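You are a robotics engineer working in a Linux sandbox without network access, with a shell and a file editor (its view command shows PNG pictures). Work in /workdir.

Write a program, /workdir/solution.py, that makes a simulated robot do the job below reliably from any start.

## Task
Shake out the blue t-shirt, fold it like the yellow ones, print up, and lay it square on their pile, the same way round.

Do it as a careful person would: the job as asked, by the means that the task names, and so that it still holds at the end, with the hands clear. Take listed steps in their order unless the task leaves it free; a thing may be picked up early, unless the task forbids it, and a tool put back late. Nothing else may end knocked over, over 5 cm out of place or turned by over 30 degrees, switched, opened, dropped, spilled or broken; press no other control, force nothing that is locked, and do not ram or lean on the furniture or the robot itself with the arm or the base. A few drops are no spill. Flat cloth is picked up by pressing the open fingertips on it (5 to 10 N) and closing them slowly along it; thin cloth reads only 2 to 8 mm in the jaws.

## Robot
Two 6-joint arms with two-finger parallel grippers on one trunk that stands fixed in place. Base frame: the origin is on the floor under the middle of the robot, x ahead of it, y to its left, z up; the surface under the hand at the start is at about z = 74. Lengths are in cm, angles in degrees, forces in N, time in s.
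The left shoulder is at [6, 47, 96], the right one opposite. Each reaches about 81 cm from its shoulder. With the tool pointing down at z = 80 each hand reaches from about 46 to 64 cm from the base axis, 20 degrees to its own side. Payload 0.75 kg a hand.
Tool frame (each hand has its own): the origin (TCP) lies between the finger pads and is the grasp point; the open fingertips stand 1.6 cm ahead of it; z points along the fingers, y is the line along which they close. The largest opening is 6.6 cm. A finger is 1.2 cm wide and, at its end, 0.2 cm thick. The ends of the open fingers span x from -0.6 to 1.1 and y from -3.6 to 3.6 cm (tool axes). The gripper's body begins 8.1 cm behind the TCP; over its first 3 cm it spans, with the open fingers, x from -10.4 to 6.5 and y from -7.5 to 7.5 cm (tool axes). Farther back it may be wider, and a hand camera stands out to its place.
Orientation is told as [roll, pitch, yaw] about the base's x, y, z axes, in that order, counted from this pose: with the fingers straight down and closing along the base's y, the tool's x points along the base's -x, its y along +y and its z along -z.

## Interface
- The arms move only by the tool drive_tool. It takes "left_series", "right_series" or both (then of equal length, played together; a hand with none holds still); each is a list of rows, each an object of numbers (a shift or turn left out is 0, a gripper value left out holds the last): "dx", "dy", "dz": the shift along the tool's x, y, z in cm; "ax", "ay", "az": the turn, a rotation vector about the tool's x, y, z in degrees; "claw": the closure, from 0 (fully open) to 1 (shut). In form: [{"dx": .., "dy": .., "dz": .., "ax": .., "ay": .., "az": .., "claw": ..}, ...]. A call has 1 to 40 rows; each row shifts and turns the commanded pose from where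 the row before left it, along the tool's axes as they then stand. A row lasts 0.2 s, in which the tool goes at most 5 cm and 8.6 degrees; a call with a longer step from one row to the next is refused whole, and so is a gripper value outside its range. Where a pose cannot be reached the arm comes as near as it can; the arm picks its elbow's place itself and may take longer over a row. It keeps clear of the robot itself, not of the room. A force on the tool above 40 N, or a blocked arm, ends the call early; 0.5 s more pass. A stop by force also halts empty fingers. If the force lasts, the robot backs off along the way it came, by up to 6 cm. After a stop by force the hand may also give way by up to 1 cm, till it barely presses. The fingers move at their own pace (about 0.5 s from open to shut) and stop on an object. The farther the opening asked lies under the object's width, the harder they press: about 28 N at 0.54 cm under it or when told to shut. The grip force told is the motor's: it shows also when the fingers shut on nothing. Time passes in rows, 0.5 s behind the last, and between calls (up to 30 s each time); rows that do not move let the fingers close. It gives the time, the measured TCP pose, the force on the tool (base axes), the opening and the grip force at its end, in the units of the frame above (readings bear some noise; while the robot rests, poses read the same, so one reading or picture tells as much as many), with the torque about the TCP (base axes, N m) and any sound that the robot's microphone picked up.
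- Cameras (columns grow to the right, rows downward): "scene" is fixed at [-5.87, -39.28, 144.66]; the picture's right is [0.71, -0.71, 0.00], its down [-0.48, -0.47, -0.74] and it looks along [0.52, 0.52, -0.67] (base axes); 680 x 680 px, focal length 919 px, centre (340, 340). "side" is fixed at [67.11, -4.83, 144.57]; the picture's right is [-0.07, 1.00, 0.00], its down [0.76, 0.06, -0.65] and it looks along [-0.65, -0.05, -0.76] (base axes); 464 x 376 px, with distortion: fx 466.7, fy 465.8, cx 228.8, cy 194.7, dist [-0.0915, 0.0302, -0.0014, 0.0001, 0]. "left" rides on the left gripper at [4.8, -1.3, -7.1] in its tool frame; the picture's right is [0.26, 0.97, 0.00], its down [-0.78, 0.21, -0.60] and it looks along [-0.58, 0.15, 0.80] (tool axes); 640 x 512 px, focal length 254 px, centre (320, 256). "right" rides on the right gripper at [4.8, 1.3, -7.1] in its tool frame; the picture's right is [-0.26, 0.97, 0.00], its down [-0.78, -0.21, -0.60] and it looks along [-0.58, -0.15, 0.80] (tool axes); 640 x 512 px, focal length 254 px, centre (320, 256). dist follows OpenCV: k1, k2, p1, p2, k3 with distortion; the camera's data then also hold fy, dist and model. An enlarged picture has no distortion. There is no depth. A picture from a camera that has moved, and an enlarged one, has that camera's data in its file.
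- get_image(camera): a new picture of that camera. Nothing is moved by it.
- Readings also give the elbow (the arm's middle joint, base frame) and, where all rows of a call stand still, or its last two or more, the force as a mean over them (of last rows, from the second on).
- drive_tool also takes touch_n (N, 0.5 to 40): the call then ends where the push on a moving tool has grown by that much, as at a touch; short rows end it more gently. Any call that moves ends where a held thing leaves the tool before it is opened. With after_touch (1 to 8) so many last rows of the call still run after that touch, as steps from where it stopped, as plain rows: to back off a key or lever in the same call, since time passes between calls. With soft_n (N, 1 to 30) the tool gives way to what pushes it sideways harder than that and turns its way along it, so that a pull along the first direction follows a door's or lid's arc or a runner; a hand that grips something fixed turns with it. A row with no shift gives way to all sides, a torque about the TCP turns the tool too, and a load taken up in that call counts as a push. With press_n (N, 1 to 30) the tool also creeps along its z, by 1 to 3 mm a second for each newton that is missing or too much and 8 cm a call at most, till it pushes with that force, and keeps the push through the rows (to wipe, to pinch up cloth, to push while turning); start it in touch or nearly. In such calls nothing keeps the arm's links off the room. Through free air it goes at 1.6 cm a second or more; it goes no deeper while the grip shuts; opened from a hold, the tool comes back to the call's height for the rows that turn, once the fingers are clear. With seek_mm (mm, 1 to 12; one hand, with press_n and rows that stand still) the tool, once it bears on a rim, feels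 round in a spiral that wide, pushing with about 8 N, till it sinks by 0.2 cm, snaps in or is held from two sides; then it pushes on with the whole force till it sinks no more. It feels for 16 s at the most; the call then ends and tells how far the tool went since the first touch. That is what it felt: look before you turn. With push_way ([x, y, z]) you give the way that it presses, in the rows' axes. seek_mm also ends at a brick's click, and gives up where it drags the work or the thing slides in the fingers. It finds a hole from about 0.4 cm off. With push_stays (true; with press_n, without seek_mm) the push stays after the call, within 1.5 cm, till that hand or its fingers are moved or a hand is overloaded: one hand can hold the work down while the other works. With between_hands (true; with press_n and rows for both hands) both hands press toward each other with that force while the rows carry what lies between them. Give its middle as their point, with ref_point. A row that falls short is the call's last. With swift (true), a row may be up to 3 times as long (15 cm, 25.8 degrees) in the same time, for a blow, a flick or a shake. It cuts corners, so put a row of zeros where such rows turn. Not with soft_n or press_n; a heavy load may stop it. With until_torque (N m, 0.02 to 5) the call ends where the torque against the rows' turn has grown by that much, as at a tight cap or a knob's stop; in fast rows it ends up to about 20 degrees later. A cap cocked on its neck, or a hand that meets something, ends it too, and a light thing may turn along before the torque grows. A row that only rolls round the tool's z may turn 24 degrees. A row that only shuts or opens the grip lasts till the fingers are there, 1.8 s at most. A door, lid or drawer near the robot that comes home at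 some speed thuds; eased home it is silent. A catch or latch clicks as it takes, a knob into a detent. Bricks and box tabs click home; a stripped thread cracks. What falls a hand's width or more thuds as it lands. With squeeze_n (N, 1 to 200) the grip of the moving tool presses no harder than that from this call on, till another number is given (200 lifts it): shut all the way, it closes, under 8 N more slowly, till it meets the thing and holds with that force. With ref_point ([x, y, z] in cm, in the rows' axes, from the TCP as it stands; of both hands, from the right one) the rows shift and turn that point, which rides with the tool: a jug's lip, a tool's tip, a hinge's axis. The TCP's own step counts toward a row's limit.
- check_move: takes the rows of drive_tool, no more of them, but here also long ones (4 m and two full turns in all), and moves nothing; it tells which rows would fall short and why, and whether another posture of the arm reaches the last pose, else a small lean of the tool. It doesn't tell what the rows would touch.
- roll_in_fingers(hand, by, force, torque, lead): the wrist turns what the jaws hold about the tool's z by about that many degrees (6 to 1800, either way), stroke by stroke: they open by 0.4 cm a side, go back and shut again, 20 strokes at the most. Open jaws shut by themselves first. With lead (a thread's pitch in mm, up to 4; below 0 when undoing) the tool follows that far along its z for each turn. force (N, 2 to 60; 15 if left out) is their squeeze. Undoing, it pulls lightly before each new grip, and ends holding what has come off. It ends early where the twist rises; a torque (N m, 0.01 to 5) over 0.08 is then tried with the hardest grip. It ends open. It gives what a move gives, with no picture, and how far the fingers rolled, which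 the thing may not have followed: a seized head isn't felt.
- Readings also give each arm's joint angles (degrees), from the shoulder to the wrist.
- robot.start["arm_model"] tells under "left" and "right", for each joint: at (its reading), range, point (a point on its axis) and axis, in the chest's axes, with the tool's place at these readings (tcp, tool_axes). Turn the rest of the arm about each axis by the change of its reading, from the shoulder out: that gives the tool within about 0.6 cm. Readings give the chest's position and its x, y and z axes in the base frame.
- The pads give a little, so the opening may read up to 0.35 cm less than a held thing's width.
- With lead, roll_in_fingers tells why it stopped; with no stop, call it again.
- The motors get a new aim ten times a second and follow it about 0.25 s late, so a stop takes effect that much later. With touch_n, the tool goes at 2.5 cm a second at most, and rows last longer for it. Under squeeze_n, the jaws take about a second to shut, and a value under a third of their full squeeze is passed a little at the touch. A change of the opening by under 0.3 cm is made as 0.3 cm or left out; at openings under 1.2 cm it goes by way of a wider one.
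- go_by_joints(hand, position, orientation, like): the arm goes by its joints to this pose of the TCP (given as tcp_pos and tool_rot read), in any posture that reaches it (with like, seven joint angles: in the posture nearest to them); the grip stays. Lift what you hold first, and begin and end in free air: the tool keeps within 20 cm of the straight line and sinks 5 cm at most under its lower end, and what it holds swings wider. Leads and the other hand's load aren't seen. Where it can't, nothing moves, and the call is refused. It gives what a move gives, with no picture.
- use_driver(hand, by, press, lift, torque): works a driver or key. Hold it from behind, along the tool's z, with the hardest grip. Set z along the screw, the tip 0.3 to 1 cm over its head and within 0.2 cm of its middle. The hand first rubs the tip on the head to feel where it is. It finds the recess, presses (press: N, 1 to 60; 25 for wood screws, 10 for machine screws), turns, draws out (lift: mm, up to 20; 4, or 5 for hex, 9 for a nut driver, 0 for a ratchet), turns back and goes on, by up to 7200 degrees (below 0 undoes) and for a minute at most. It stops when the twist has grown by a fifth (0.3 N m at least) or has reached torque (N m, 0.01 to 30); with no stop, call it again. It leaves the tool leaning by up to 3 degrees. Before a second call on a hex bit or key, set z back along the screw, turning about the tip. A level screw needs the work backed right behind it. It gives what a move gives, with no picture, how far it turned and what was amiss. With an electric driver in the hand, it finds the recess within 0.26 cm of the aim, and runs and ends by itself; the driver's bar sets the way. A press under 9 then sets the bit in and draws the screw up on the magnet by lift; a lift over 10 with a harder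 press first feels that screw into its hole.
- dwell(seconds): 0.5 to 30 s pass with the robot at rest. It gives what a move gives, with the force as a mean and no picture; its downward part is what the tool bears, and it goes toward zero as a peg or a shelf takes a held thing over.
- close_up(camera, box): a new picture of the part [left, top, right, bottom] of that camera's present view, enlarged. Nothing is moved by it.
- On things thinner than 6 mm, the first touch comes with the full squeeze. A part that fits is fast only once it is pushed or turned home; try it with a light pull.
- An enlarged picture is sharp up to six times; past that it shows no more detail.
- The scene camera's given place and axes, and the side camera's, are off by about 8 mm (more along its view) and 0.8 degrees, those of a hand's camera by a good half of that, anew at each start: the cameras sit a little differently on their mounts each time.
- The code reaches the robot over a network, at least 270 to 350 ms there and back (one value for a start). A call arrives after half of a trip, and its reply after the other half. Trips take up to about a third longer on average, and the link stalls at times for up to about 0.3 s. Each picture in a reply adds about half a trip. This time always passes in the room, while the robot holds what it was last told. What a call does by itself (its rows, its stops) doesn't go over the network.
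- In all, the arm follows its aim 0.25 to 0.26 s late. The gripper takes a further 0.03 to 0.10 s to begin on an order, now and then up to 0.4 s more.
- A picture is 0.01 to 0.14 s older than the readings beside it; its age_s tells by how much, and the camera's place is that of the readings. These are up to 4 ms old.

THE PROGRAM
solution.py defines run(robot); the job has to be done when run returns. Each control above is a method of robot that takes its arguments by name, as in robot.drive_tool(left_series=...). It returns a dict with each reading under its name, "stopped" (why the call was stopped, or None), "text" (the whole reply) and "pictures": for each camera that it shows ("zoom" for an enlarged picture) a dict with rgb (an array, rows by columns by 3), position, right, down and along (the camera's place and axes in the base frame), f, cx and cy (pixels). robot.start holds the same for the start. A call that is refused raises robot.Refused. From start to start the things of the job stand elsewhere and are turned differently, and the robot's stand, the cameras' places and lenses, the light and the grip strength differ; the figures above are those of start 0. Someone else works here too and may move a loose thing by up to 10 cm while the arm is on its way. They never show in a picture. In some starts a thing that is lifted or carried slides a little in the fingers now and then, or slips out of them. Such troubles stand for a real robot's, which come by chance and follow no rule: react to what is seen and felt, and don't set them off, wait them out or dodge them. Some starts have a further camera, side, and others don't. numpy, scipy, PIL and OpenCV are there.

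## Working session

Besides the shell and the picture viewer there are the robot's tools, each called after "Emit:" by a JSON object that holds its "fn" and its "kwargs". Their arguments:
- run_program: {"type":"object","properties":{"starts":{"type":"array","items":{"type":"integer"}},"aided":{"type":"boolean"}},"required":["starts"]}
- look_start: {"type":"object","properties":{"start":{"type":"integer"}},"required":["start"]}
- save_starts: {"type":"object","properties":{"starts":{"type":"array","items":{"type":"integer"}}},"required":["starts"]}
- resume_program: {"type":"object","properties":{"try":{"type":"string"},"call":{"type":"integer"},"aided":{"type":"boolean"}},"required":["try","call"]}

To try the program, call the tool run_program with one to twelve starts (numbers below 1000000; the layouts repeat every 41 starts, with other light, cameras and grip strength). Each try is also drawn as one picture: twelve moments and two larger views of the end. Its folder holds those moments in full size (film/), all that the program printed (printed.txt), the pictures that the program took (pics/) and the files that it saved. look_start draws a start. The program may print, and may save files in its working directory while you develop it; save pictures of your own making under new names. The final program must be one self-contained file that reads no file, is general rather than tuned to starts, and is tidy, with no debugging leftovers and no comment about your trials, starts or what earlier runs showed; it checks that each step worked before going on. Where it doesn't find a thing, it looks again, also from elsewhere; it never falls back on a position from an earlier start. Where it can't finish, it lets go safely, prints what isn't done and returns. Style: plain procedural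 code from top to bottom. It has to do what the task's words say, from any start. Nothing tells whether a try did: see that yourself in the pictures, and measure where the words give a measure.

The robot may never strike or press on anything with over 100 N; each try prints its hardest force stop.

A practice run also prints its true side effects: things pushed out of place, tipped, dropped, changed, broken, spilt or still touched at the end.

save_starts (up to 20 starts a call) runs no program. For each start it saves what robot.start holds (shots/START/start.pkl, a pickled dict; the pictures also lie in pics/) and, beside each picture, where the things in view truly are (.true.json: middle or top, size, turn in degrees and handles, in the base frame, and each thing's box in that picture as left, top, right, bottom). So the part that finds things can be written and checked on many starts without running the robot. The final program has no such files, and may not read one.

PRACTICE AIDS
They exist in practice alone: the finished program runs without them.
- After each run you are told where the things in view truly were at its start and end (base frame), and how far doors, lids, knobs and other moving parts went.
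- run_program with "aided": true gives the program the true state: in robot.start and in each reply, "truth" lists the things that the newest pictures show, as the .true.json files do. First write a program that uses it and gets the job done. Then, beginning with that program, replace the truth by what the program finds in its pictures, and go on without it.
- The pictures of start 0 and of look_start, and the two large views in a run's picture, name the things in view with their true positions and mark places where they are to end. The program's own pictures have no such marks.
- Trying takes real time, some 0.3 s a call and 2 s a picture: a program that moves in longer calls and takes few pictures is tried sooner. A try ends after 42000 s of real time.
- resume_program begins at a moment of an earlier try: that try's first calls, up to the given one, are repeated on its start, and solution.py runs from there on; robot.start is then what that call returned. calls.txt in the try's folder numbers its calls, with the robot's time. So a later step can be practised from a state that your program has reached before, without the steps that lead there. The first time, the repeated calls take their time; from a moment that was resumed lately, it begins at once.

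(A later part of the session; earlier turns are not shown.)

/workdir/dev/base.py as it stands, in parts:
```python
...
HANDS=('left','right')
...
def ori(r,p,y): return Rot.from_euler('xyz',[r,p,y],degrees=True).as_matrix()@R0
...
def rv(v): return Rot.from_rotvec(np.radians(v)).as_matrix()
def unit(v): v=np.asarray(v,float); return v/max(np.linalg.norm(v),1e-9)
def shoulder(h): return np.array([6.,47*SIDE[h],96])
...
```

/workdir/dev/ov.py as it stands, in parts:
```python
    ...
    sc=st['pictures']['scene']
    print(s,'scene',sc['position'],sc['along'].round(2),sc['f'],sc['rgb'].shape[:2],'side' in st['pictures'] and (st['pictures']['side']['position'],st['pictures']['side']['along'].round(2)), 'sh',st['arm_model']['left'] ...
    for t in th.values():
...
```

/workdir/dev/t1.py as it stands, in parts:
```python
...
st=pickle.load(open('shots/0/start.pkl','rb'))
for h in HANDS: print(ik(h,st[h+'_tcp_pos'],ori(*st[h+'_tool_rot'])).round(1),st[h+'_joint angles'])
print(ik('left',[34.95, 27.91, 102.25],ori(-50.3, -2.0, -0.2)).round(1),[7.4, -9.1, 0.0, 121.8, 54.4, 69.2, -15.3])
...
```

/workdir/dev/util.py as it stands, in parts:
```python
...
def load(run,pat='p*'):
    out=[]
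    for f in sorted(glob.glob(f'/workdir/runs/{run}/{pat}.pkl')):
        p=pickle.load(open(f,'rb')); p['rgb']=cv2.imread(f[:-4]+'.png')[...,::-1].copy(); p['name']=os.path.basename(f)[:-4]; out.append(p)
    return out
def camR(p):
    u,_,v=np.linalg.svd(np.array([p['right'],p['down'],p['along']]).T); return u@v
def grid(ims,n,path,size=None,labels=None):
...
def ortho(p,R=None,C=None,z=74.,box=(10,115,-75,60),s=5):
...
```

View /workdir/v/a.jpg

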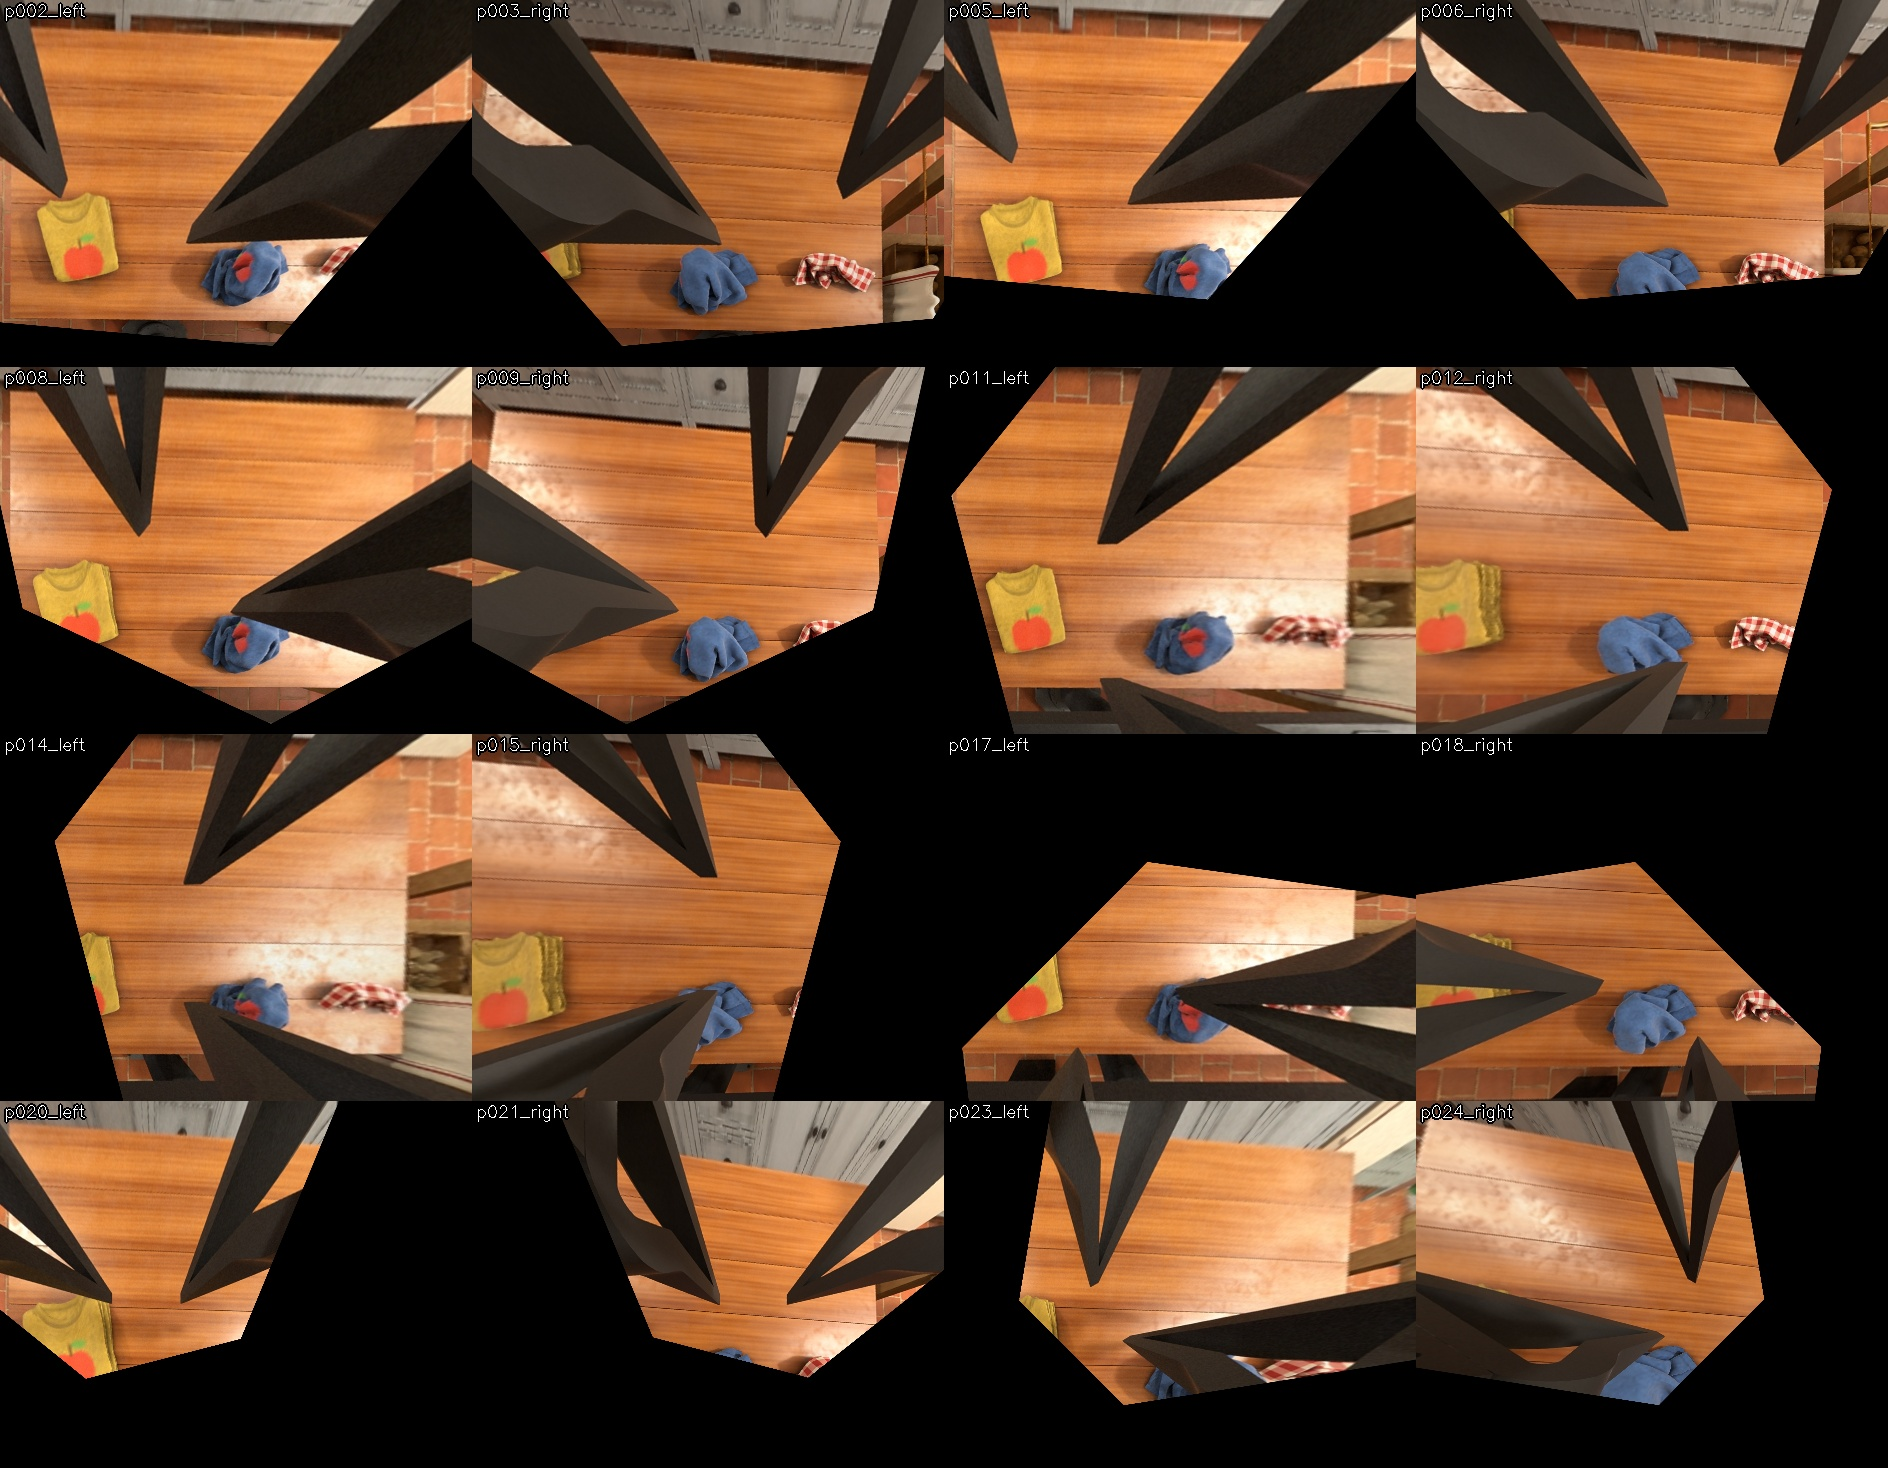

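```bash
cd /workdir; cat > dev/ba.py <<'E'
from util import *
from scipy.optimize import least_squares
from scipy.sparse import lil_matrix
import scipy.sparse as sp, scipy.sparse.linalg as spl
def finger_mask(P):
    m=np.max([p['rgb'].astype(np.float32).mean(2) for p in P],0)<75
    m[:170]=0
    return cv2.dilate(m.astype(np.uint8),np.ones((9,9)))>0
def tracks(P):
    sift=cv2.SIFT_create(contrastThreshold=0.015); F=[]
    fm={h:finger_mask([p for p in P if p['cam']==h]) for h in HANDS}
    for p in P:
        g=cv2.resize(cv2.cvtColor(p['rgb'],cv2.COLOR_RGB2GRAY),None,fx=1,fy=1)
        k,d=sift.detectAndCompute(g,(~fm[p['cam']]).astype(np.uint8))
        uv=np.array([x.pt for x in k])+0.25; r=np.c_[(uv-[p['cx'],p['cy']])/p['f'],np.ones(len(uv))]
        F.append((r/np.linalg.norm(r,axis=1)[:,None],np.sqrt(d/d.sum(1)[:,None])))
    M=[]
    for i in range(len(P)):
        for j in range(i):
            a=F[i][0]@camR(P[i]).T; b=F[j][0]@camR(P[j]).T; t=unit(P[i]['position']-P[j]['position'])
            D=2-2*F[i][1]@F[j][1].T
            o=np.argsort(D,1)[:,:2]; ii=np.arange(len(D)); good=(D[ii,o[:,0]]<0.55*D[ii,o[:,1]])&(D.argmin(0)[o[:,0]]==ii)
            ii=ii[good]; jj=o[good,0]
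            e=np.abs(np.einsum('ij,ij->i',np.cross(a[ii],b[jj]),np.tile(t,(len(ii),1)))); k=e<0.1; ii,jj=ii[k],jj[k]
            if len(ii)<10: continue
            x1=F[i][0][ii]; x2=F[j][0][jj]
            E,m=cv2.findEssentialMat(x1[:,:2]/x1[:,2:],x2[:,:2]/x2[:,2:],np.eye(3),cv2.RANSAC,0.999,1.0/254)
            if m is None or m.sum()<10: continue
            m=m.ravel()>0
            M.append((i,j,x1[m],x2[m]))
    return M
def solve(P,M,sp_=0.5,sr=3.):
    n=len(P); Rs=np.array([camR(p) for p in P]); Cs=np.array([p['position'] for p in P])
    I=np.concatenate([[m[0]]*len(m[2]) for m in M]); J=np.concatenate([[m[1]]*len(m[2]) for m in M]); A=np.vstack([m[2] for m in M]); B=np.vstack([m[3] for m in M])
    def pose(x):
        x=x.reshape(n,6); return rv(x[:,:3])@Rs,Cs+x[:,3:]
    def res(x,c):
        R,C=pose(x); a=np.einsum('nij,nj->ni',R[I],A); b=np.einsum('nij,nj->ni',R[J],B); t=C[I]-C[J]
        ta=np.cross(t,a); tb=np.cross(t,b); e=(ta*b).sum(1)/np.sqrt((ta**2).sum(1)+(tb**2).sum(1))*254/0.4
        e=np.sign(e)*c*np.sqrt(np.log1p((e/c)**2))
        x=x.reshape(n,6)
        return np.r_[e,(x[:,:3]/sr).ravel(),(x[:,3:]/sp_).ravel()]
    Sp=lil_matrix((len(I)+6*n,6*n),dtype=int)
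    for k in range(6): Sp[np.arange(len(I)),I*6+k]=1; Sp[np.arange(len(I)),J*6+k]=1
    for i in range(n):
        for k in range(3): Sp[len(I)+3*i+k,6*i+k]=1; Sp[len(I)+3*n+3*i+k,6*i+3+k]=1
    x=np.zeros(6*n)
    for c in(30,5,1.5):
        for it in range(8):
            r=res(x,c); Jm=np.array([(res(x+1e-4*np.eye(6*n)[k],c)-r)/1e-4 for k in range(6*n)]).T
            x=x-np.linalg.solve(Jm.T@Jm,Jm.T@r)
    print('matches',len(I),'med',np.median(abs(r[:len(I)]))*0.4,'per view',[int((I==i).sum()+(J==i).sum()) for i in range(n)])
    return x.reshape(n,6),pose(x)
if __name__=='__main__':
    np.set_printoptions(suppress=True,linewidth=200)
    for s in sys.argv[1:]:
        P=load('004_start'+s)[:19]; M=tracks(P); x,(R,C)=solve(P,M)
        pickle.dump((R,C),open(f'v/ba{s}.pkl','wb'))
        for h in HANDS:
            for p,d in zip(P,x):
                if p['cam']==h:
                    Rt=ori(*p['read'][h+'_tool_rot'])
                    print(h[0],np.round(p['read'][h+'_tcp_pos']),'base rot',d[:3].round(1),'tool rot',(Rt.T@d[:3]).round(1),'shift',d[3:].round(1),'tool',(Rt.T@d[3:]).round(1))
        grid([ortho(p,r,c,s=3.5) for p,r,c in zip(P[:16],R,C)],4,'v/a.jpg',labels=[p['name'] for p in P])
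E
cd dev; time python3 -c "
import os; os.chdir('/workdir'); import sys; sys.argv=['x','0','2']; sys.path.insert(0,'dev'); exec(open('dev/ba.py').read())"
```

```text
matches 2648 med 0.20384341978789042 per view [391, 482, 333, 449, 327, 392, 284, 409, 277, 403, 115, 179, 64, 174, 89, 108, 178, 337, 305]
l [ 33.  25. 116.] base rot [-0.2  1.6  1.1] tool rot [ 0.8  1.4 -1.1] shift [ 0.  -0.4  0.6] tool [-0.1 -0.3 -0.6]
l [ 45.  25. 112.] base rot [-0.4  1.5  1.1] tool rot [ 0.9  1.3 -1.1] shift [ 0.3 -0.2  0.3] tool [-0.3 -0.1 -0.3]
l [ 40.  14. 111.] base rot [-0.2  1.8  1.1] tool rot [ 1.3  1.3 -1.1] shift [ 0.2 -0.3  0.2] tool [-0.4 -0.1 -0.2]
l [ 41.  35. 117.] base rot [-0.2  1.3  1.1] tool rot [ 1.3 -0.3 -1.1] shift [0.1 0.  0.4] tool [ 0.   0.1 -0.4]
l [ 50.  24. 110.] base rot [-0.1  1.3  1. ] tool rot [ 1.3 -0.1 -1.1] shift [0.2 0.  0.1] tool [ 0.   0.2 -0.1]
l [ 46.  20. 109.] base rot [0.2 1.6 1.2] tool rot [ 0.9 -1.3 -1.2] shift [ 0.4 -0.1 -0. ] tool [0.3 0.3 0. ]
l [50. 16. 92.] base rot [-1.2  1.4  1.6] tool rot [ 1.3  1.4 -1.6] shift [-0.   0.5 -0.2] tool [0.  0.5 0.2]
l [50. 18. 90.] base rot [0.6 1.2 1.7] tool rot [ 0.8  1.1 -1.7] shift [-0.2 -0.4 -0.5] tool [-0.2 -0.3  0.5]
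l [ 36.  16. 104.] base rot [-0.   1.7  1.5] tool rot [-0.5  1.6 -1.5] shift [ 0.1 -0.5  0.2] tool [ 0.1 -0.5 -0.2]
r [ 33. -25. 116.] base rot [-1.8 -2.2  1.7] tool rot [ 2.5 -1.4 -1.6] shift [0.2 0.1 0. ] tool [-0.2 -0.  -0. ]
r [ 45. -25. 112.] base rot [-2.3 -1.7  1.7] tool rot [ 2.8 -0.9 -1.7] shift [ 0.2  0.1 -0.2] tool [-0.2  0.   0.2]
r [ 40. -14. 110.] base rot [-1.6 -2.4  1.7] tool rot [ 2.8 -0.8 -1.7] shift [-0.2  0.3 -0.1] tool [-0.1  0.4  0.1]
r [ 41. -35. 117.] base rot [-3.5 -1.5  1.4] tool rot [ 1.5  3.5 -1.3] shift [-0.1 -0.3  0.5] tool [ 0.3  0.1 -0.5]
r [ 50. -24. 110.] base rot [-3.2 -1.9  1.2] tool rot [ 1.9  3.2 -1.2] shift [-0.2  0.2  0.1] tool [-0.2  0.2 -0.1]
r [ 46. -20. 109.] base rot [-3.5 -2.8  1.8] tool rot [-1.6  4.2 -1.7] shift [-0.1  0.4  0.5] tool [-0.3 -0.2 -0.5]
r [ 50. -16.  93.] base rot [-1.3 -2.4  3.6] tool rot [ 1.3 -2.3 -3.6] shift [-0.2  0.1 -0.7] tool [0.2 0.1 0.7]
r [ 50. -18.  90.] base rot [-2.2 -2.5  3.8] tool rot [ 3.3  0.7 -3.7] shift [-0.5  0.1 -0.6] tool [0.1 0.5 0.6]
r [ 37. -16. 104.] base rot [-1.4 -2.7  3.1] tool rot [ 0.4 -3.  -3.1] shift [ 0.1  0.3 -0.3] tool [0.  0.3 0.3]
r [ 28. -13. 105.] base rot [-0.6 -3.   3.1] tool rot [ 0.6 -3.  -3. ] shift [-0.1  0.3 -0.1] tool [0.1 0.4 0.1]
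matches 2814 med 0.18533048881269917 per view [444, 406, 428, 355, 428, 315, 322, 279, 419, 329, 254, 192, 109, 153, 147, 141, 293, 308, 306]
l [ 33.  25. 117.] base rot [-3.   0.5 -3.1] tool rot [ 3.  -0.6  3.1] shift [-0.1  0.2  0.1] tool [ 0.2  0.1 -0.1]
l [ 45.  25. 112.] base rot [-3.1  0.2 -3. ] tool rot [ 3.  -0.9  3. ] shift [-0.2  0.2  0.2] tool [ 0.3  0.1 -0.2]
l [ 40.  14. 110.] base rot [-2.8  0.6 -2.9] tool rot [ 2.5 -1.2  2.9] shift [-0.   0.2  0.3] tool [ 0.1  0.1 -0.3]
l [ 40.  35. 117.] base rot [-3.2 -0.1 -3.1] tool rot [-0.1 -3.2  3.2] shift [ 0.2  0.1 -0.5] tool [0.1 0.2 0.5]
l [ 50.  24. 110.] base rot [-3.   0.1 -3.2] tool rot [ 0.2 -3.   3.2] shift [ 0.2  0.3 -0. ] tool [0.3 0.2 0. ]
l [ 45.  20. 109.] base rot [-3.2  0.6 -2.9] tool rot [-2.4 -2.1  3. ] shift [ 0.5  0.  -0.1] tool [0.5 0.3 0.1]
l [50. 16. 92.] base rot [-2.6  0.6 -2.1] tool rot [2.5 0.6 2.1] shift [-0.3 -0.3  0.9] tool [ 0.3 -0.3 -0.9]
l [50. 18. 91.] base rot [-3.   0.2 -2. ] tool rot [ 1.7 -2.4  2. ] shift [-0.  -0.   0.1] tool [ 0.  -0.  -0.1]
l [ 36.  16. 104.] base rot [-2.9  0.6 -2.3] tool rot [2.5 1.5 2.4] shift [-0.4 -0.2  0.6] tool [ 0.4 -0.1 -0.6]
r [ 33. -25. 117.] base rot [ 1.3 -0.2  2.6] tool rot [-1.2 -0.6 -2.6] shift [ 0.2  0.1 -0.2] tool [-0.2  0.   0.2]
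r [ 44. -25. 112.] base rot [ 1.2 -0.4  2.6] tool rot [-1.  -0.7 -2.6] shift [ 0.1 -0.  -0.2] tool [-0.1 -0.   0.2]
r [ 40. -14. 110.] base rot [1.  0.  2.6] tool rot [-0.8 -0.6 -2.6] shift [ 0.  -0.  -0.3] tool [-0.  -0.   0.3]
r [ 40. -35. 117.] base rot [ 0.7 -0.6  2.6] tool rot [ 0.6 -0.7 -2.6] shift [ 0.3  0.  -0.2] tool [-0.  -0.3  0.2]
r [ 50. -24. 110.] base rot [ 0.7 -0.5  2.6] tool rot [ 0.5 -0.7 -2.6] shift [ 0.  -0.2 -0.3] tool [ 0.2 -0.   0.3]
r [ 45. -20. 109.] base rot [ 0.7 -0.8  2.5] tool rot [ 1.   0.4 -2.5] shift [ 0.  -0.1 -0.2] tool [0.  0.  0.2]
r [ 50. -16.  92.] base rot [ 0.8 -0.1  2.2] tool rot [-0.7 -0.1 -2.2] shift [-0.   0.1  0.1] tool [ 0.   0.1 -0.1]
r [ 50. -18.  90.] base rot [ 0.9 -0.3  2.1] tool rot [-0.1 -0.9 -2.1] shift [-0.1 -0.2 -0. ] tool [ 0.2 -0.   0. ]
r [ 36. -16. 104.] base rot [ 1.3 -0.2  2.2] tool rot [-1.3  0.3 -2.3] shift [ 0.   0.1 -0.1] tool [0.  0.1 0.1]
r [ 28. -15. 105.] base rot [1.3 0.2 2.2] tool rot [-1.3  0.2 -2.2] shift [ 0.1  0.1 -0.1] tool [-0.1  0.1  0.1]
real	0m15.184s
user	0m28.023s
sys	0m0.327s
```

```bash
cd /workdir; cat > dev/ba2.py <<'E'
from ba import *
def fk(m,q):
    R=np.eye(3); t=np.zeros(3); A=[];Pt=[]
    for i in (0,1,3,4,5,6):
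        a=np.array(m['axis'][i]); p=np.array(m['point'][i]); A.append(R@a); Pt.append(R@p+t+[0,0,96])
        Q=rv(a*(q[i]-m['at'][i])); t=R@(p-Q@p)+t; R=R@Q
    return np.array(A),np.array(Pt)
def basis(p,m,mode):
    h=p['cam']; A,Pt=fk(m,p['read'][h+'_joint angles']); C=p['position']; Rt=ori(*p['read'][h+'_tool_rot']); T=np.array(p['read'][h+'_tcp_pos'])
    B=[];sg=[]
    tw=lambda a,o: np.r_[a,np.cross(np.radians(a),C-o)]
    if 'j' in mode:
        for a,o in zip(A,Pt): B.append(tw(a,o)); sg.append(2)
    if 't' in mode:
        for a in np.eye(3): B.append(tw(a,T)); sg.append(3)
        for a in np.eye(3): B.append(np.r_[0,0,0,a]); sg.append(.4)
    if 'g' in mode:
        com=[(0.8,(Pt[1]+Pt[2])/2,1),(0.7,(Pt[2]+Pt[4])/2,2),(0.9,Pt[4]+Rt[:,2]*8,4)]
        for k in (1,2,3,4):
            tq=sum(np.cross(c-Pt[k],[0,0,-9.8*ms])@A[k]/100 for ms,c,l in com if l>=k)
            B.append(tw(A[k],Pt[k])*tq); sg.append(.5 if k<3 else 2)
    if 's' in mode:
        q=np.radians(np.array(p['read'][h+'_joint angles'])[[0,1,3,4,5,6]])
        for k in range(6):
            for f in (np.sin,np.cos): B.append(tw(A[k],Pt[k])*f(q[k])); sg.append(.5)
    if 'b' in mode:
        q=np.array(p['read'][h+'_joint angles'])[[0,1,3,4,5,6]]-np.array(p['prev'])[[0,1,3,4,5,6]]
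        for k in range(6): B.append(tw(A[k],Pt[k])*np.clip(q[k]/2,-1,1)); sg.append(.5)
    for a in Rt.T: B.append(tw(a,C)); sg.append(.4)
    for a in Rt.T: B.append(np.r_[0,0,0,a]); sg.append(.3)
    return np.array(B).T*np.array(sg),np.array(sg)
def solve2(P,M,am,mode,free=(0.0,0.0)):
    n=len(P); Rs=np.array([camR(p) for p in P]); Cs=np.array([p['position'] for p in P])
    Bs=[basis(p,am[p['cam']],mode) for p in P]; k=Bs[0][0].shape[1]
    G=np.zeros((6*n,2*k+(6*n if free[0] else 0)))
    for i,p in enumerate(P):
        o=HANDS.index(p['cam'])*k; G[6*i:6*i+6,o:o+k]=Bs[i][0]
    if free[0]: G[:,2*k:]=np.diag(np.tile(np.repeat(free,3),n))
    I=np.concatenate([[m[0]]*len(m[2]) for m in M]); J=np.concatenate([[m[1]]*len(m[2]) for m in M]); A=np.vstack([m[2] for m in M]); B=np.vstack([m[3] for m in M])
    def pose(x):
        x=x.reshape(n,6); return rv(x[:,:3])@Rs,Cs+x[:,3:]
    def res(x,c):
        R,C=pose(x); a=np.einsum('nij,nj->ni',R[I],A); b=np.einsum('nij,nj->ni',R[J],B); t=C[I]-C[J]
        ta=np.cross(t,a); tb=np.cross(t,b); e=(ta*b).sum(1)/np.sqrt((ta**2).sum(1)+(tb**2).sum(1))*254/0.4
        return np.sign(e)*c*np.sqrt(np.log1p((e/c)**2))
    y=np.zeros(G.shape[1])
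    for c in(30,5,1.5):
        for it in range(5):
            x=G@y; r=res(x,c); Jm=np.array([(res(x+1e-4*np.eye(6*n)[k],c)-r)/1e-4 for k in range(6*n)]).T@G
            y=y-np.linalg.solve(Jm.T@Jm+np.eye(len(y)),Jm.T@r+y)
    print(mode,free,'med %.3f cost %.0f prior %.1f'%(np.median(abs(r))*0.4,(r**2).sum(),(y**2).sum()))
    for o in(0,k): print('    ',(y[o:o+k]*Bs[0][1]).round(1))
    return (G@y).reshape(n,6),pose(G@y)
if __name__=='__main__':
    np.set_printoptions(suppress=True,linewidth=220)
    for s in sys.argv[1:]:
        P=load('004_start'+s)[:19]; M=tracks(P); st=pickle.load(open(f'/workdir/shots/{s}/start.pkl','rb')); am=st['arm_model']
        last={h:st[h+'_joint angles'] for h in HANDS}
        for p in P: p['prev']=last[p['cam']]; last[p['cam']]=p['read'][p['cam']+'_joint angles']
        for mode in('t','j','jg','jgb'): solve2(P,M,am,mode)
        solve2(P,M,am,'jg',(.3,.2))
E
cd dev; time python3 ba2.py 0 2 4
```

```text
t (0.0, 0.0) med 0.619 cost 8980 prior 54.3
     [-3.4  0.6  1.9 -0.6 -0.6  0.1 -0.   0.2  0.3 -0.1 -0.1  0.5]
     [-5.7 -3.8  4.9  0.9  0.7  0.  -0.7  0.6  1.1 -0.5  0.3 -1. ]
j (0.0, 0.0) med 0.195 cost 3323 prior 13.9
     [-0.6  0.2  0.2  1.3 -0.2  0.9  0.2 -0.1 -0.   0.1  0.  -0. ]
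     [ 1.7  0.6 -0.3 -4.3 -1.4 -1.4 -0.2  0.4 -0.3 -0.1  0.5 -0.3]
jg (0.0, 0.0) med 0.189 cost 3305 prior 15.7
     [-0.6  0.5 -0.4  1.3 -0.   0.9 -0.   0.1  0.8 -0.2  0.2 -0.1 -0.   0.1  0.   0.1]
     [ 1.6  0.8 -1.  -4.3 -1.3 -1.4 -0.   0.2  2.3  1.5 -0.2  0.4 -0.3 -0.1  0.6 -0.1]
jgb (0.0, 0.0) med 0.182 cost 3284 prior 15.4
     [-0.5  0.6  0.2  1.3 -0.1  0.9 -0.  -0.1  0.8  1.4 -0.  -0.   0.   0.1 -0.  -0.   0.2 -0.1 -0.1  0.1  0.   0.1]
     [ 1.7  0.8 -0.1 -4.3 -1.4 -1.5 -0.  -0.1  2.   1.5 -0.   0.   0.   0.1 -0.  -0.  -0.1  0.4 -0.2 -0.1  0.6 -0.2]
jg (0.3, 0.2) med 0.191 cost 3201 prior 34.1
     [-1.   1.4 -0.2  1.3 -0.3  0.6 -0.  -0.   0.  -0.2  0.2  0.  -0.   0.1  0.1  0. ]
     [ 1.3  2.  -0.1 -3.8 -1.6 -1.7 -0.1 -0.2  0.   0.1 -0.2  0.3 -0.1 -0.1  0.5 -0.1]
t (0.0, 0.0) med 0.450 cost 5943 prior 66.7
     [-3.1 -0.  -0.2  0.3  0.1  0.4  0.2  0.3  2.4  0.2  0.3 -0.4]
     [ 2.  -1.1  0.8  0.1  0.2 -0.3 -0.4  0.7 -1.2 -0.2  0.  -0.9]
j (0.0, 0.0) med 0.198 cost 2917 prior 16.2
     [-1.   0.1 -0.1  2.1 -0.6 -3.2  0.2 -0.4  0.   0.5  0.1 -0.5]
     [-0.1  0.4 -0.6  1.  -1.1 -2.2 -0.3  0.1 -0.1  0.2  0.2  0.4]
jg (0.0, 0.0) med 0.190 cost 2898 prior 17.2
     [-1.  -0.2  0.2  2.1 -0.7 -3.2  0.  -0.  -0.6  1.6  0.2 -0.3  0.   0.5  0.1 -0.5]
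     [-0.1  0.1 -0.8  1.  -1.  -2.2  0.   0.1 -0.1 -0.7 -0.3  0.1 -0.1  0.2  0.2  0.4]
jgb (0.0, 0.0) med 0.190 cost 2876 prior 16.9
     [-1.1 -0.5 -0.2  2.1 -0.6 -3.2  0.   0.1 -0.2  2.6  0.  -0.   0.  -0.   0.   0.   0.2 -0.3  0.1  0.5  0.1 -0.5]
     [-0.1  0.1 -0.3  1.  -1.  -2.2  0.  -0.1 -0.3  0.6 -0.  -0.   0.  -0.  -0.  -0.  -0.3  0.2 -0.1  0.2  0.2  0.4]
jg (0.3, 0.2) med 0.183 cost 2766 prior 25.7
     [-1.  -0.9  0.1  2.1 -0.4 -3.   0.  -0.  -0.   0.2 -0.  -0.3  0.1  0.4 -0.  -0.2]
     [ 0.   0.  -0.2  0.8 -1.1 -2.2 -0.  -0.  -0.  -0.  -0.1  0.1 -0.1  0.1  0.2  0.1]
t (0.0, 0.0) med 0.579 cost 8713 prior 89.7
     [ 5.3 -0.3 -8.3  0.   0.5 -0.5  0.2 -1.1 -2.4 -0.6  0.1 -0.2]
     [-1.   3.   0.1  0.3 -0.2  0.6  0.8 -0.5 -1.2 -0.  -0.3  0.9]
j (0.0, 0.0) med 0.208 cost 3451 prior 32.6
     [ 1.3  0.  -0.1 -3.5  0.9 -4.2 -0.3 -0.5  0.3 -0.8 -0.   0.6]
     [-0.4  0.4 -0.3 -0.   2.7 -0.8  0.4 -0.  -0.1 -0.4 -0.4 -0.5]
jg (0.0, 0.0) med 0.205 cost 3407 prior 35.3
     [ 1.4  0.2 -0.  -3.5  0.9 -4.2 -0.  -0.   1.  -0.4 -0.3 -0.6  0.3 -0.8 -0.   0.5]
     [-0.3  0.2  2.   0.   2.2 -0.8  0.  -0.5 -1.   0.6  0.5 -0.1 -0.  -0.4 -0.4 -0.6]
jgb (0.0, 0.0) med 0.181 cost 3263 prior 32.6
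     [ 1.3  0.1  0.5 -3.5  1.  -4.1 -0.  -0.2  0.8 -0.3 -0.   0.   0.  -0.1 -0.   0.1 -0.3 -0.6  0.3 -0.7 -0.   0.6]
     [-0.3  0.4 -0.8 -0.1  2.7 -0.9  0.   0.1  0.4  0.9  0.  -0.  -0.   0.2  0.   0.   0.4 -0.   0.  -0.5 -0.5 -0.4]
jg (0.3, 0.2) med 0.177 cost 3129 prior 51.2
     [ 1.4 -0.  -0.  -3.8  0.5 -4.3  0.1 -0.   0.  -0.1 -0.2 -0.5  0.2 -0.7  0.1  0.3]
     [-0.3  0.5  0.4  0.   2.3 -0.7 -0.  -0.2  0.   0.4  0.5 -0.   0.  -0.4 -0.4 -0.3]
real	0m32.449s
user	1m1.552s
sys	0m0.466s
```

```bash
cd /workdir; mkdir -p src; cat > src/a_head.py <<'E'
"""Shake out the blue t-shirt, fold it like the yellow ones and lay it on their pile."""
from types import SimpleNamespace

import cv2
import numpy as np
from scipy import ndimage
from scipy.spatial import cKDTree
from scipy.spatial.transform import Rotation

HANDS = ("left", "right")
SIDE = {"left": 1, "right": -1}
TABLE = 74.0
UP = np.array([0.0, 0.0, 1.0])
TOOL_DOWN = np.diag([-1.0, 1.0, -1.0])
TIP = 1.6
JAW = 6.6

S = SimpleNamespace()


class GiveUp(Exception):
    """The job cannot be carried on."""


# ---------------------------------------------------------------- geometry

def norm(v):
    return float(np.linalg.norm(v))


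def unit(v):
    return np.asarray(v, float) / max(norm(v), 1e-9)


def heading(degrees):
    return np.array([np.cos(np.radians(degrees)), np.sin(np.radians(degrees))])


def bearing(v):
    return float(np.degrees(np.arctan2(v[1], v[0])))


def wrap(degrees, period=360.0):
    return (degrees + period / 2) % period - period / 2


def left_of(v):
    return np.array([-v[1], v[0]])


def above(xy, height):
    return np.array([xy[0], xy[1], TABLE + height])


def turn(vector):
    return Rotation.from_rotvec(vector, degrees=True).as_matrix()


def turn_between(a, b):
    """Rotation vector, in a's axes, that turns frame a into frame b."""
    return Rotation.from_matrix(a.T @ b).as_rotvec(degrees=True)


def tool_axes(roll_pitch_yaw):
    return Rotation.from_euler("xyz", roll_pitch_yaw, degrees=True).as_matrix() @ TOOL_DOWN


E
cat > src/b_arm.py <<'E'
# ---------------------------------------------------------------- arms

JOINTS = [0, 1, 3, 4, 5, 6]
ELBOW_SET = np.array([0, -11.3, 11.3, 0, 0, 0])
LIMITS = np.array([[-165, 165], [-98, 67], [19, 170], [-165, 165], [10, 121], [-166, 166]])


def read_arms(start):
    """Shoulder places and link lengths, from the arm model."""
    S.shoulder, S.links = {}, {}
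    for hand in HANDS:
        model = start["arm_model"][hand]
        chain = np.array([model["point"][1], model["point"][3], model["point"][5], model["tcp"]])
        S.shoulder[hand] = chain[0] + start["chest position"]
        S.links[hand] = np.linalg.norm(np.diff(chain, axis=0), axis=1)


def joint_axes(hand, q):
    """Each joint's axis and a point on it, then the TCP and the tool's axes."""
    sign = -SIDE[hand]
    axes = np.array([[0, 0, sign], [0, 1, 0], [0, 1, 0], [0, 0, sign], [0, 1, 0], [0, 0, sign]], float)
    upper, fore, tool = S.links[hand]
    place, frame, ways, points = S.shoulder[hand], np.eye(3), [], []
    for axis, angle, length in zip(axes, q - ELBOW_SET, (0, upper, fore, 0, 0, tool)):
        ways.append(frame @ axis)
        points.append(place)
        frame = frame @ turn(axis * angle)
        place = place + length * frame[:, 2]
    return np.array(ways), np.array(points), place, frame


def forward(hand, q):
    return joint_axes(hand, q)[2:]


def inverse(hand, place, frame):
    """Joint angles for a tool pose, elbow up; a wrist out of reach gives a straight arm."""
    upper, fore, tool = S.links[hand]
    wrist = place - tool * frame[:, 2] - S.shoulder[hand]
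    swing = np.arctan2(wrist[1], wrist[0])
    bend = np.arccos(np.clip((wrist @ wrist - upper ** 2 - fore ** 2) / (2 * upper * fore), -1, 1))
    rise = (np.arctan2(wrist[2], np.hypot(wrist[0], wrist[1]))
            + np.arctan2(fore * np.sin(bend), upper + fore * np.cos(bend)))
    hinge = np.array([-np.sin(swing), np.cos(swing), 0])
    along = np.cos(rise - bend) * np.array([np.cos(swing), np.sin(swing), 0]) + np.sin(rise - bend) * UP
    pitch_axis = unit(np.cross(along, frame[:, 2]))
    twist = np.arctan2(np.cross(hinge, pitch_axis) @ along, hinge @ pitch_axis)
    pitch = np.arccos(np.clip(along @ frame[:, 2], -1, 1))
    roll = np.arctan2(np.cross(pitch_axis, frame[:, 1]) @ frame[:, 2], pitch_axis @ frame[:, 1])
    sign = -SIDE[hand]
    return np.degrees([sign * swing, np.pi / 2 - rise, bend, sign * twist, pitch, sign * roll]) + ELBOW_SET


def motor_angles(hand, place, frame):
    return inverse(hand, place, frame) - S.offset[hand][:6]


def reaches(hand, place, frame):
    q = motor_angles(hand, place, frame)
    return bool(np.all(q > LIMITS[:, 0]) and np.all(q < LIMITS[:, 1]))


def leaning(hand, place, frame, least=0.0):
    """The frame, leaned away from the shoulder by as little as it takes to reach the place."""
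    axis = unit(np.cross(place - S.shoulder[hand], UP))
    for lean in np.arange(least, 100.0, 1.5):
        leaned = turn(axis * lean) @ frame
        if reaches(hand, place, leaned):
            return leaned
    return None


def read_joints(hand, reading=None):
    """Joint angles that give exactly the pose that was read."""
    reading = reading or S.reading
    return inverse(hand, np.array(reading[hand + "_tcp_pos"]), tool_axes(reading[hand + "_tool_rot"]))


def true_pose(hand):
    return forward(hand, read_joints(hand) + S.offset[hand][:6])


E
cat > src/d_cal.py <<'E'
# ---------------------------------------------------------------- cameras

OFFSET_SPREAD = np.array([1.2, 0.5, 0.5, 2.5, 2.0, 2.5, 0.4, 0.4, 0.4, 0.35, 0.35, 0.35])


def as_view(hand, picture, reading):
    """A hand's picture with its camera's place in the tool's axes and the joint angles."""
    place, frame = np.array(reading[hand + "_tcp_pos"]), tool_axes(reading[hand + "_tool_rot"])
    u, _, v = np.linalg.svd(np.array([picture["right"], picture["down"], picture["along"]]).T)
    return SimpleNamespace(hand=hand, rgb=picture["rgb"], q=read_joints(hand, reading), f=picture["f"],
                           centre=np.array([picture["cx"], picture["cy"]]) - 0.5,
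                           mount=frame.T @ (picture["position"] - place), mount_axes=frame.T @ u @ v)


def camera_pose(view, offset=None):
    offset = S.offset[view.hand] if offset is None else offset
    place, frame = forward(view.hand, view.q + offset[:6])
    return place + frame @ (view.mount + offset[9:]), frame @ turn(offset[6:9]) @ view.mount_axes


def find_fingers(views):
    """Pixels that stay dark in all of a hand's views are its own open fingers."""
    brightest = np.max([cv2.blur(v.rgb.astype(np.float32), (3, 3)).max(2) for v in views], axis=0)
    dark = cv2.morphologyEx((brightest < 0.62 * np.median(brightest[:150])).astype(np.uint8),
                            cv2.MORPH_OPEN, np.ones((3, 3)))
    labels = ndimage.label(dark)[0]
    rim = np.r_[labels[-1], labels[250:, 0], labels[250:, -1]]
    return cv2.dilate(np.isin(labels, rim[rim > 0]).astype(np.uint8), np.ones((9, 9))) > 0


def match_views(views):
    """Pairs of rays to the same feature: the views' numbers and the rays in the cameras' axes."""
    sift, found = cv2.SIFT_create(contrastThreshold=0.015), []
    for view in views:
        gray = cv2.cvtColor(np.ascontiguousarray(view.rgb), cv2.COLOR_RGB2GRAY)
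        keys, marks = sift.detectAndCompute(gray, (~S.fingers[view.hand]).astype(np.uint8))
        pixels = np.array([key.pt for key in keys]) - 0.25
        found.append(((pixels - view.centre) / view.f, np.sqrt(marks / marks.sum(1)[:, None])))
    pairs = []
    for i, (spots_i, marks_i) in enumerate(found):
        for j, (spots_j, marks_j) in enumerate(found[:i]):
            unlike = 2 - 2 * marks_i @ marks_j.T
            best, second = np.partition(unlike, 1, axis=1)[:, :2].T
            partner = unlike.argmin(1)
            sure = (best < 0.55 * second) & (unlike.argmin(0)[partner] == np.arange(len(partner)))
            a, b = spots_i[sure], spots_j[partner[sure]]
            if len(a) < 12:
                continue
            agree = cv2.findEssentialMat(a, b, np.eye(3), cv2.RANSAC, 0.999, 1.0 / views[i].f)[1]
            if agree is not None and agree.sum() >= 10:
                pairs += [(i, j, *unit([*p, 1]), *unit([*r, 1])) for p, r, ok in zip(a, b, agree) if ok]
    pairs = np.array(pairs).reshape(-1, 8)
    return pairs[:, 0].astype(int), pairs[:, 1].astype(int), pairs[:, 2:5], pairs[:, 5:]


def calibrate(views):
    """Fit the joints' zero errors and the cameras' mounts, so that matched rays meet, and
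    those that meet near the table's top meet on it. Returns whether the fit is good."""
    S.fingers = {hand: find_fingers([v for v in views if v.hand == hand]) for hand in HANDS}
    first, second, rays_a, rays_b = match_views(views)

    def misses(x):
        offsets = dict(zip(HANDS, x.reshape(2, -1) * OFFSET_SPREAD))
        places, frames = map(np.array, zip(*[camera_pose(v, offsets[v.hand]) for v in views]))
        a = np.einsum("nij,nj->ni", frames[first], rays_a)
        b = np.einsum("nij,nj->ni", frames[second], rays_b)
        span = places[first] - places[second]
        across_a, across_b = np.cross(span, a), np.cross(span, b)
        skew = (across_a * b).sum(1) / np.sqrt((across_a ** 2 + across_b ** 2).sum(1) + 1e-9)
        crossing = np.cross(a, b)
        sine = np.linalg.norm(crossing, axis=1) + 1e-9
        depth = -(across_b * crossing).sum(1) / sine ** 2
        return skew * views[0].f, places[first] + depth[:, None] * a, sine

    x = np.zeros(2 * len(OFFSET_SPREAD))
    for tolerance in (12.0, 12.0, 4.0, 4.0, 1.5, 1.5, 0.6, 0.6, 0.6, 0.6):
        skew, points, sine = misses(x)
        on_table = ((sine > 0.2) & (np.abs(points[:, 2] - TABLE) < 1.0) & (tolerance < 1)
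                    & (np.abs(points[:, 0] - 60) < 35) & (np.abs(points[:, 1]) < 50))
        errors = []
        for nudge in np.vstack([0 * x, 1e-3 * np.eye(len(x))]):
            skew, points, _ = misses(x + nudge)
            errors.append(np.r_[skew, 1.5 * (points[on_table, 2] - TABLE)])
        error, slope = errors[0], (np.array(errors[1:]) - errors[0]).T / 1e-3
        weighed = slope.T / (1 + (error / tolerance) ** 2) / 0.6 ** 2
        x -= np.linalg.solve(weighed @ slope + np.eye(len(x)), weighed @ error + x)
    S.offset = dict(zip(HANDS, x.reshape(2, -1) * OFFSET_SPREAD))
    fits = np.abs(misses(x)[0]) < 0.7
    trace("calibration", len(first), fits.mean(), on_table.sum(), np.median(points[on_table, 2]), S.offset)
    return fits.sum() > 300 and fits.mean() > 0.6


E
cat > dev/lib.py <<'E'
import os, sys, glob, pickle, json, time
def _src(parts): return ''.join(open(f).read() for f in sorted(glob.glob('/workdir/src/*.py')) if os.path.basename(f)[0] in parts)
for _f in sorted(glob.glob('/workdir/src/[a-y]_*.py')): exec(compile(open(_f).read(),_f,'exec'))
np.set_printoptions(suppress=True,linewidth=200,precision=2)
def trace(*a,**k): print(*a)
from util import load, grid
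def setup(s):
    st=pickle.load(open(f'/workdir/shots/{s%41 if s%41<40 else 0}/start.pkl','rb')); read_arms(st); S.offset={h:np.zeros(12) for h in HANDS}; return st
E
cat > dev/t3.py <<'E'
from lib import *
from util import ortho
ims=[]
for s in (0,2,4,6,10,18):
    setup(s); P=load(f'004_start{s}'); V=[as_view(p['cam'],p,p['read']) for p in P[:19]]
    t=time.process_time(); print(calibrate(V[:18]),time.process_time()-t)
    full=dict(S.offset)
    log=pickle.load(open(f'/workdir/runs/004_start{s}/log.pkl','rb'))
    for n,tag,r,cmd in log:
        if n in(32,33):
            S.reading=r; print(tag,[(h,(true_pose(h)[0]-r[h+'_tcp_pos']).round(2),(true_pose(h)[0]+TIP*true_pose(h)[1][:,2])[2].round(2), round(r[h+'_ft_force'][2])) for h in HANDS])
    C,R=camera_pose(V[18]); c=log[0][2]['truth'][0]['centre'] ; b=[t for t in log[0][2]['truth'] if 'blue' in t['name']][0]; c=b['centre']
    box=(c[0]-17,c[0]+17,c[1]-17,c[1]+17); o=ortho(P[18],R,C,box=box,s=14)
    for q,col in [(q,(255,0,0)) for q in b['corners']]+[(q,(0,255,0)) for q in b['own_corners']]: cv2.circle(o,(int((box[3]-q[1])*14),int((box[1]-q[0])*14)),3,col,-1)
    ims.append(o)
    print(calibrate([V[i] for i in (0,1,4,5,6,7,10,11,14,15,16,17)]))
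grid(ims,3,'/workdir/v/a.jpg')
E
cd dev; python3 t3.py
```

```text
calibration 2421 0.8508880627839736 561 73.98027835064144 {'left': array([-0.58,  0.17,  0.22,  1.26, -0.2 ,  0.92,  0.2 , -0.07, -0.01,  0.12,  0.  , -0.09]), 'right': array([ 1.62,  0.59, -0.17, -4.27, -1.41, -1.53, -0.16,  0.3 , -0.16, -0.09,  0.57, -0.43])}
True 14.252826981
down n=6 [('left', array([ 0.09,  0.18, -0.27]), np.float64(74.73), 6), ('right', array([ 0.19,  0.47, -0.34]), np.float64(74.26), 8)]
close n=7 [('left', array([ 0.09,  0.18, -0.26]), np.float64(74.5), 6), ('right', array([ 0.19,  0.47, -0.34]), np.float64(74.23), 7)]
calibration 873 0.8487972508591065 271 73.97566674862405 {'left': array([-0.63,  0.36, -0.05,  1.24, -0.11,  0.76,  0.18, -0.06, -0.03,  0.15,  0.01, -0.21]), 'right': array([ 1.55,  0.56, -0.1 , -4.23, -1.45, -1.53, -0.17,  0.24, -0.11, -0.05,  0.6 , -0.42])}
True
calibration 2535 0.8449704142011835 610 73.967725993818 {'left': array([-1.04,  0.05, -0.09,  2.11, -0.54, -3.19,  0.19, -0.41,  0.03,  0.58,  0.04, -0.81]), 'right': array([-0.12,  0.39, -0.66,  0.97, -1.04, -2.22, -0.3 ,  0.15, -0.1 ,  0.16,  0.19,  0.01])}
True 11.507400394999998
down n=6 [('left', array([ 0.42, -0.07,  0.01]), np.float64(74.47), 12), ('right', array([ 0.48,  0.54, -0.03]), np.float64(74.19), 20)]
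close n=7 [('left', array([ 0.43, -0.07,  0.01]), np.float64(74.36), 13), ('right', array([ 0.48,  0.54, -0.02]), np.float64(74.28), 17)]
calibration 980 0.8295918367346938 294 73.94814198852717 {'left': array([-0.92, -0.01, -0.03,  2.1 , -0.57, -3.1 ,  0.21, -0.36,  0.04,  0.52,  0.06, -0.68]), 'right': array([-0.13,  0.36, -0.54,  1.  , -1.07, -2.19, -0.27,  0.11, -0.08,  0.18,  0.23,  0.06])}
True
calibration 2717 0.8487302171512697 573 73.99614324197347 {'left': array([ 1.32,  0.02, -0.  , -3.53,  0.68, -4.31, -0.38, -0.67,  0.16, -0.71, -0.01,  0.84]), 'right': array([-0.37,  0.38, -0.58, -0.05,  2.87, -0.86,  0.48, -0.14, -0.03, -0.37, -0.43, -0.09])}
True 14.422484122
down n=6 [('left', array([-0.23,  0.12,  0.  ]), np.float64(74.98), 14), ('right', array([-0.26, -0.74, -0.08]), np.float64(74.28), 12)]
close n=7 [('left', array([-0.25,  0.12, -0.  ]), np.float64(74.79), 12), ('right', array([-0.26, -0.74, -0.08]), np.float64(74.27), 11)]
calibration 1040 0.8682692307692308 295 73.99470277641451 {'left': array([ 1.39,  0.1 , -0.03, -3.52,  0.69, -4.34, -0.41, -0.65,  0.15, -0.71, -0.04,  0.68]), 'right': array([-0.44, -0.02,  0.1 , -0.02,  2.59, -0.79,  0.47, -0.15,  0.01, -0.37, -0.42, -0.06])}
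True
calibration 2489 0.8754519887505022 463 74.02604488105399 {'left': array([-0.38,  0.08,  0.49,  1.31, -0.13,  2.84,  0.71, -0.22, -0.09, -0.23,  0.01,  0.58]), 'right': array([-0.31,  0.45, -0.21,  0.36,  1.42,  2.81,  0.2 ,  0.04,  0.  , -0.53,  0.49,  0.58])}
True 9.924612121000003
down n=6 [('left', array([-0.13,  0.17, -0.34]), np.float64(74.51), 4), ('right', array([-0.33, -0.4 , -0.24]), np.float64(74.1), 6)]
close n=7 [('left', array([-0.13,  0.17, -0.34]), np.float64(74.44), 6), ('right', array([-0.33, -0.4 , -0.24]), np.float64(74.03), 10)]
calibration 912 0.8541666666666666 240 74.0595558827063 {'left': array([-0.29,  0.1 ,  0.5 ,  1.26, -0.13,  2.85,  0.74, -0.29, -0.08, -0.18,  0.03,  0.63]), 'right': array([-0.29,  0.36,  0.04,  0.37,  1.3 ,  2.84,  0.2 , -0.03,  0.02, -0.48,  0.48,  0.53])}
True
calibration 2460 0.8479674796747968 545 74.00377982937343 {'left': array([-1.13,  0.12,  0.08,  2.24, -0.49, -1.55, -0.38,  0.02,  0.11,  0.02, -0.06,  0.38]), 'right': array([ 1.  ,  0.08, -0.04, -2.44, -2.02, -2.98, -0.29,  0.16, -0.11,  0.12,  0.06, -0.22])}
True 13.665313143000006
down n=6 [('left', array([ 0.42,  0.04, -0.14]), np.float64(74.28), 7), ('right', array([ 0.42,  0.61, -0.02]), np.float64(74.32), 11)]
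close n=7 [('left', array([ 0.42,  0.04, -0.14]), np.float64(74.04), 8), ('right', array([ 0.41,  0.62, -0.01]), np.float64(74.32), 11)]
calibration 900 0.8611111111111112 303 73.97652328566937 {'left': array([-1.02,  0.07,  0.17,  2.26, -0.53, -1.68, -0.4 ,  0.04,  0.07,  0.02, -0.06,  0.35]), 'right': array([ 1.14, -0.21,  0.33, -2.46, -2.12, -2.79, -0.29,  0.13, -0.1 ,  0.12,  0.06, -0.07])}
True
calibration 3677 0.8150666304052216 1433 73.92899198986728 {'left': array([-0.62,  0.3 , -0.57, -0.59,  1.98,  2.11, -0.29,  0.36, -0.4 ,  0.77, -0.17, -0.47]), 'right': array([ 0.27, -0.13, -0.04,  0.81, -0.67,  2.41, -0.21, -0.29,  0.05,  0.1 , -0.09, -0.1 ])}
True 14.770574558000007
down n=6 [('left', array([ 0.46,  0.82, -0.02]), np.float64(74.9), 8), ('right', array([-0.02,  0.53,  0.12]), np.float64(74.55), 3)]
close n=7 [('left', array([ 0.46,  0.81, -0.02]), np.float64(74.62), 7), ('right', array([-0.02,  0.53,  0.12]), np.float64(74.38), 7)]
calibration 1361 0.852314474650992 609 73.9850910760488 {'left': array([-0.74, -0.28,  0.29, -0.49,  1.53,  2.5 , -0.38,  0.45, -0.02,  0.65, -0.19, -0.23]), 'right': array([ 0.36,  0.22, -0.4 ,  0.75, -0.55,  2.31, -0.2 , -0.24,  0.06,  0.05, -0.11, -0.25])}
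True
```

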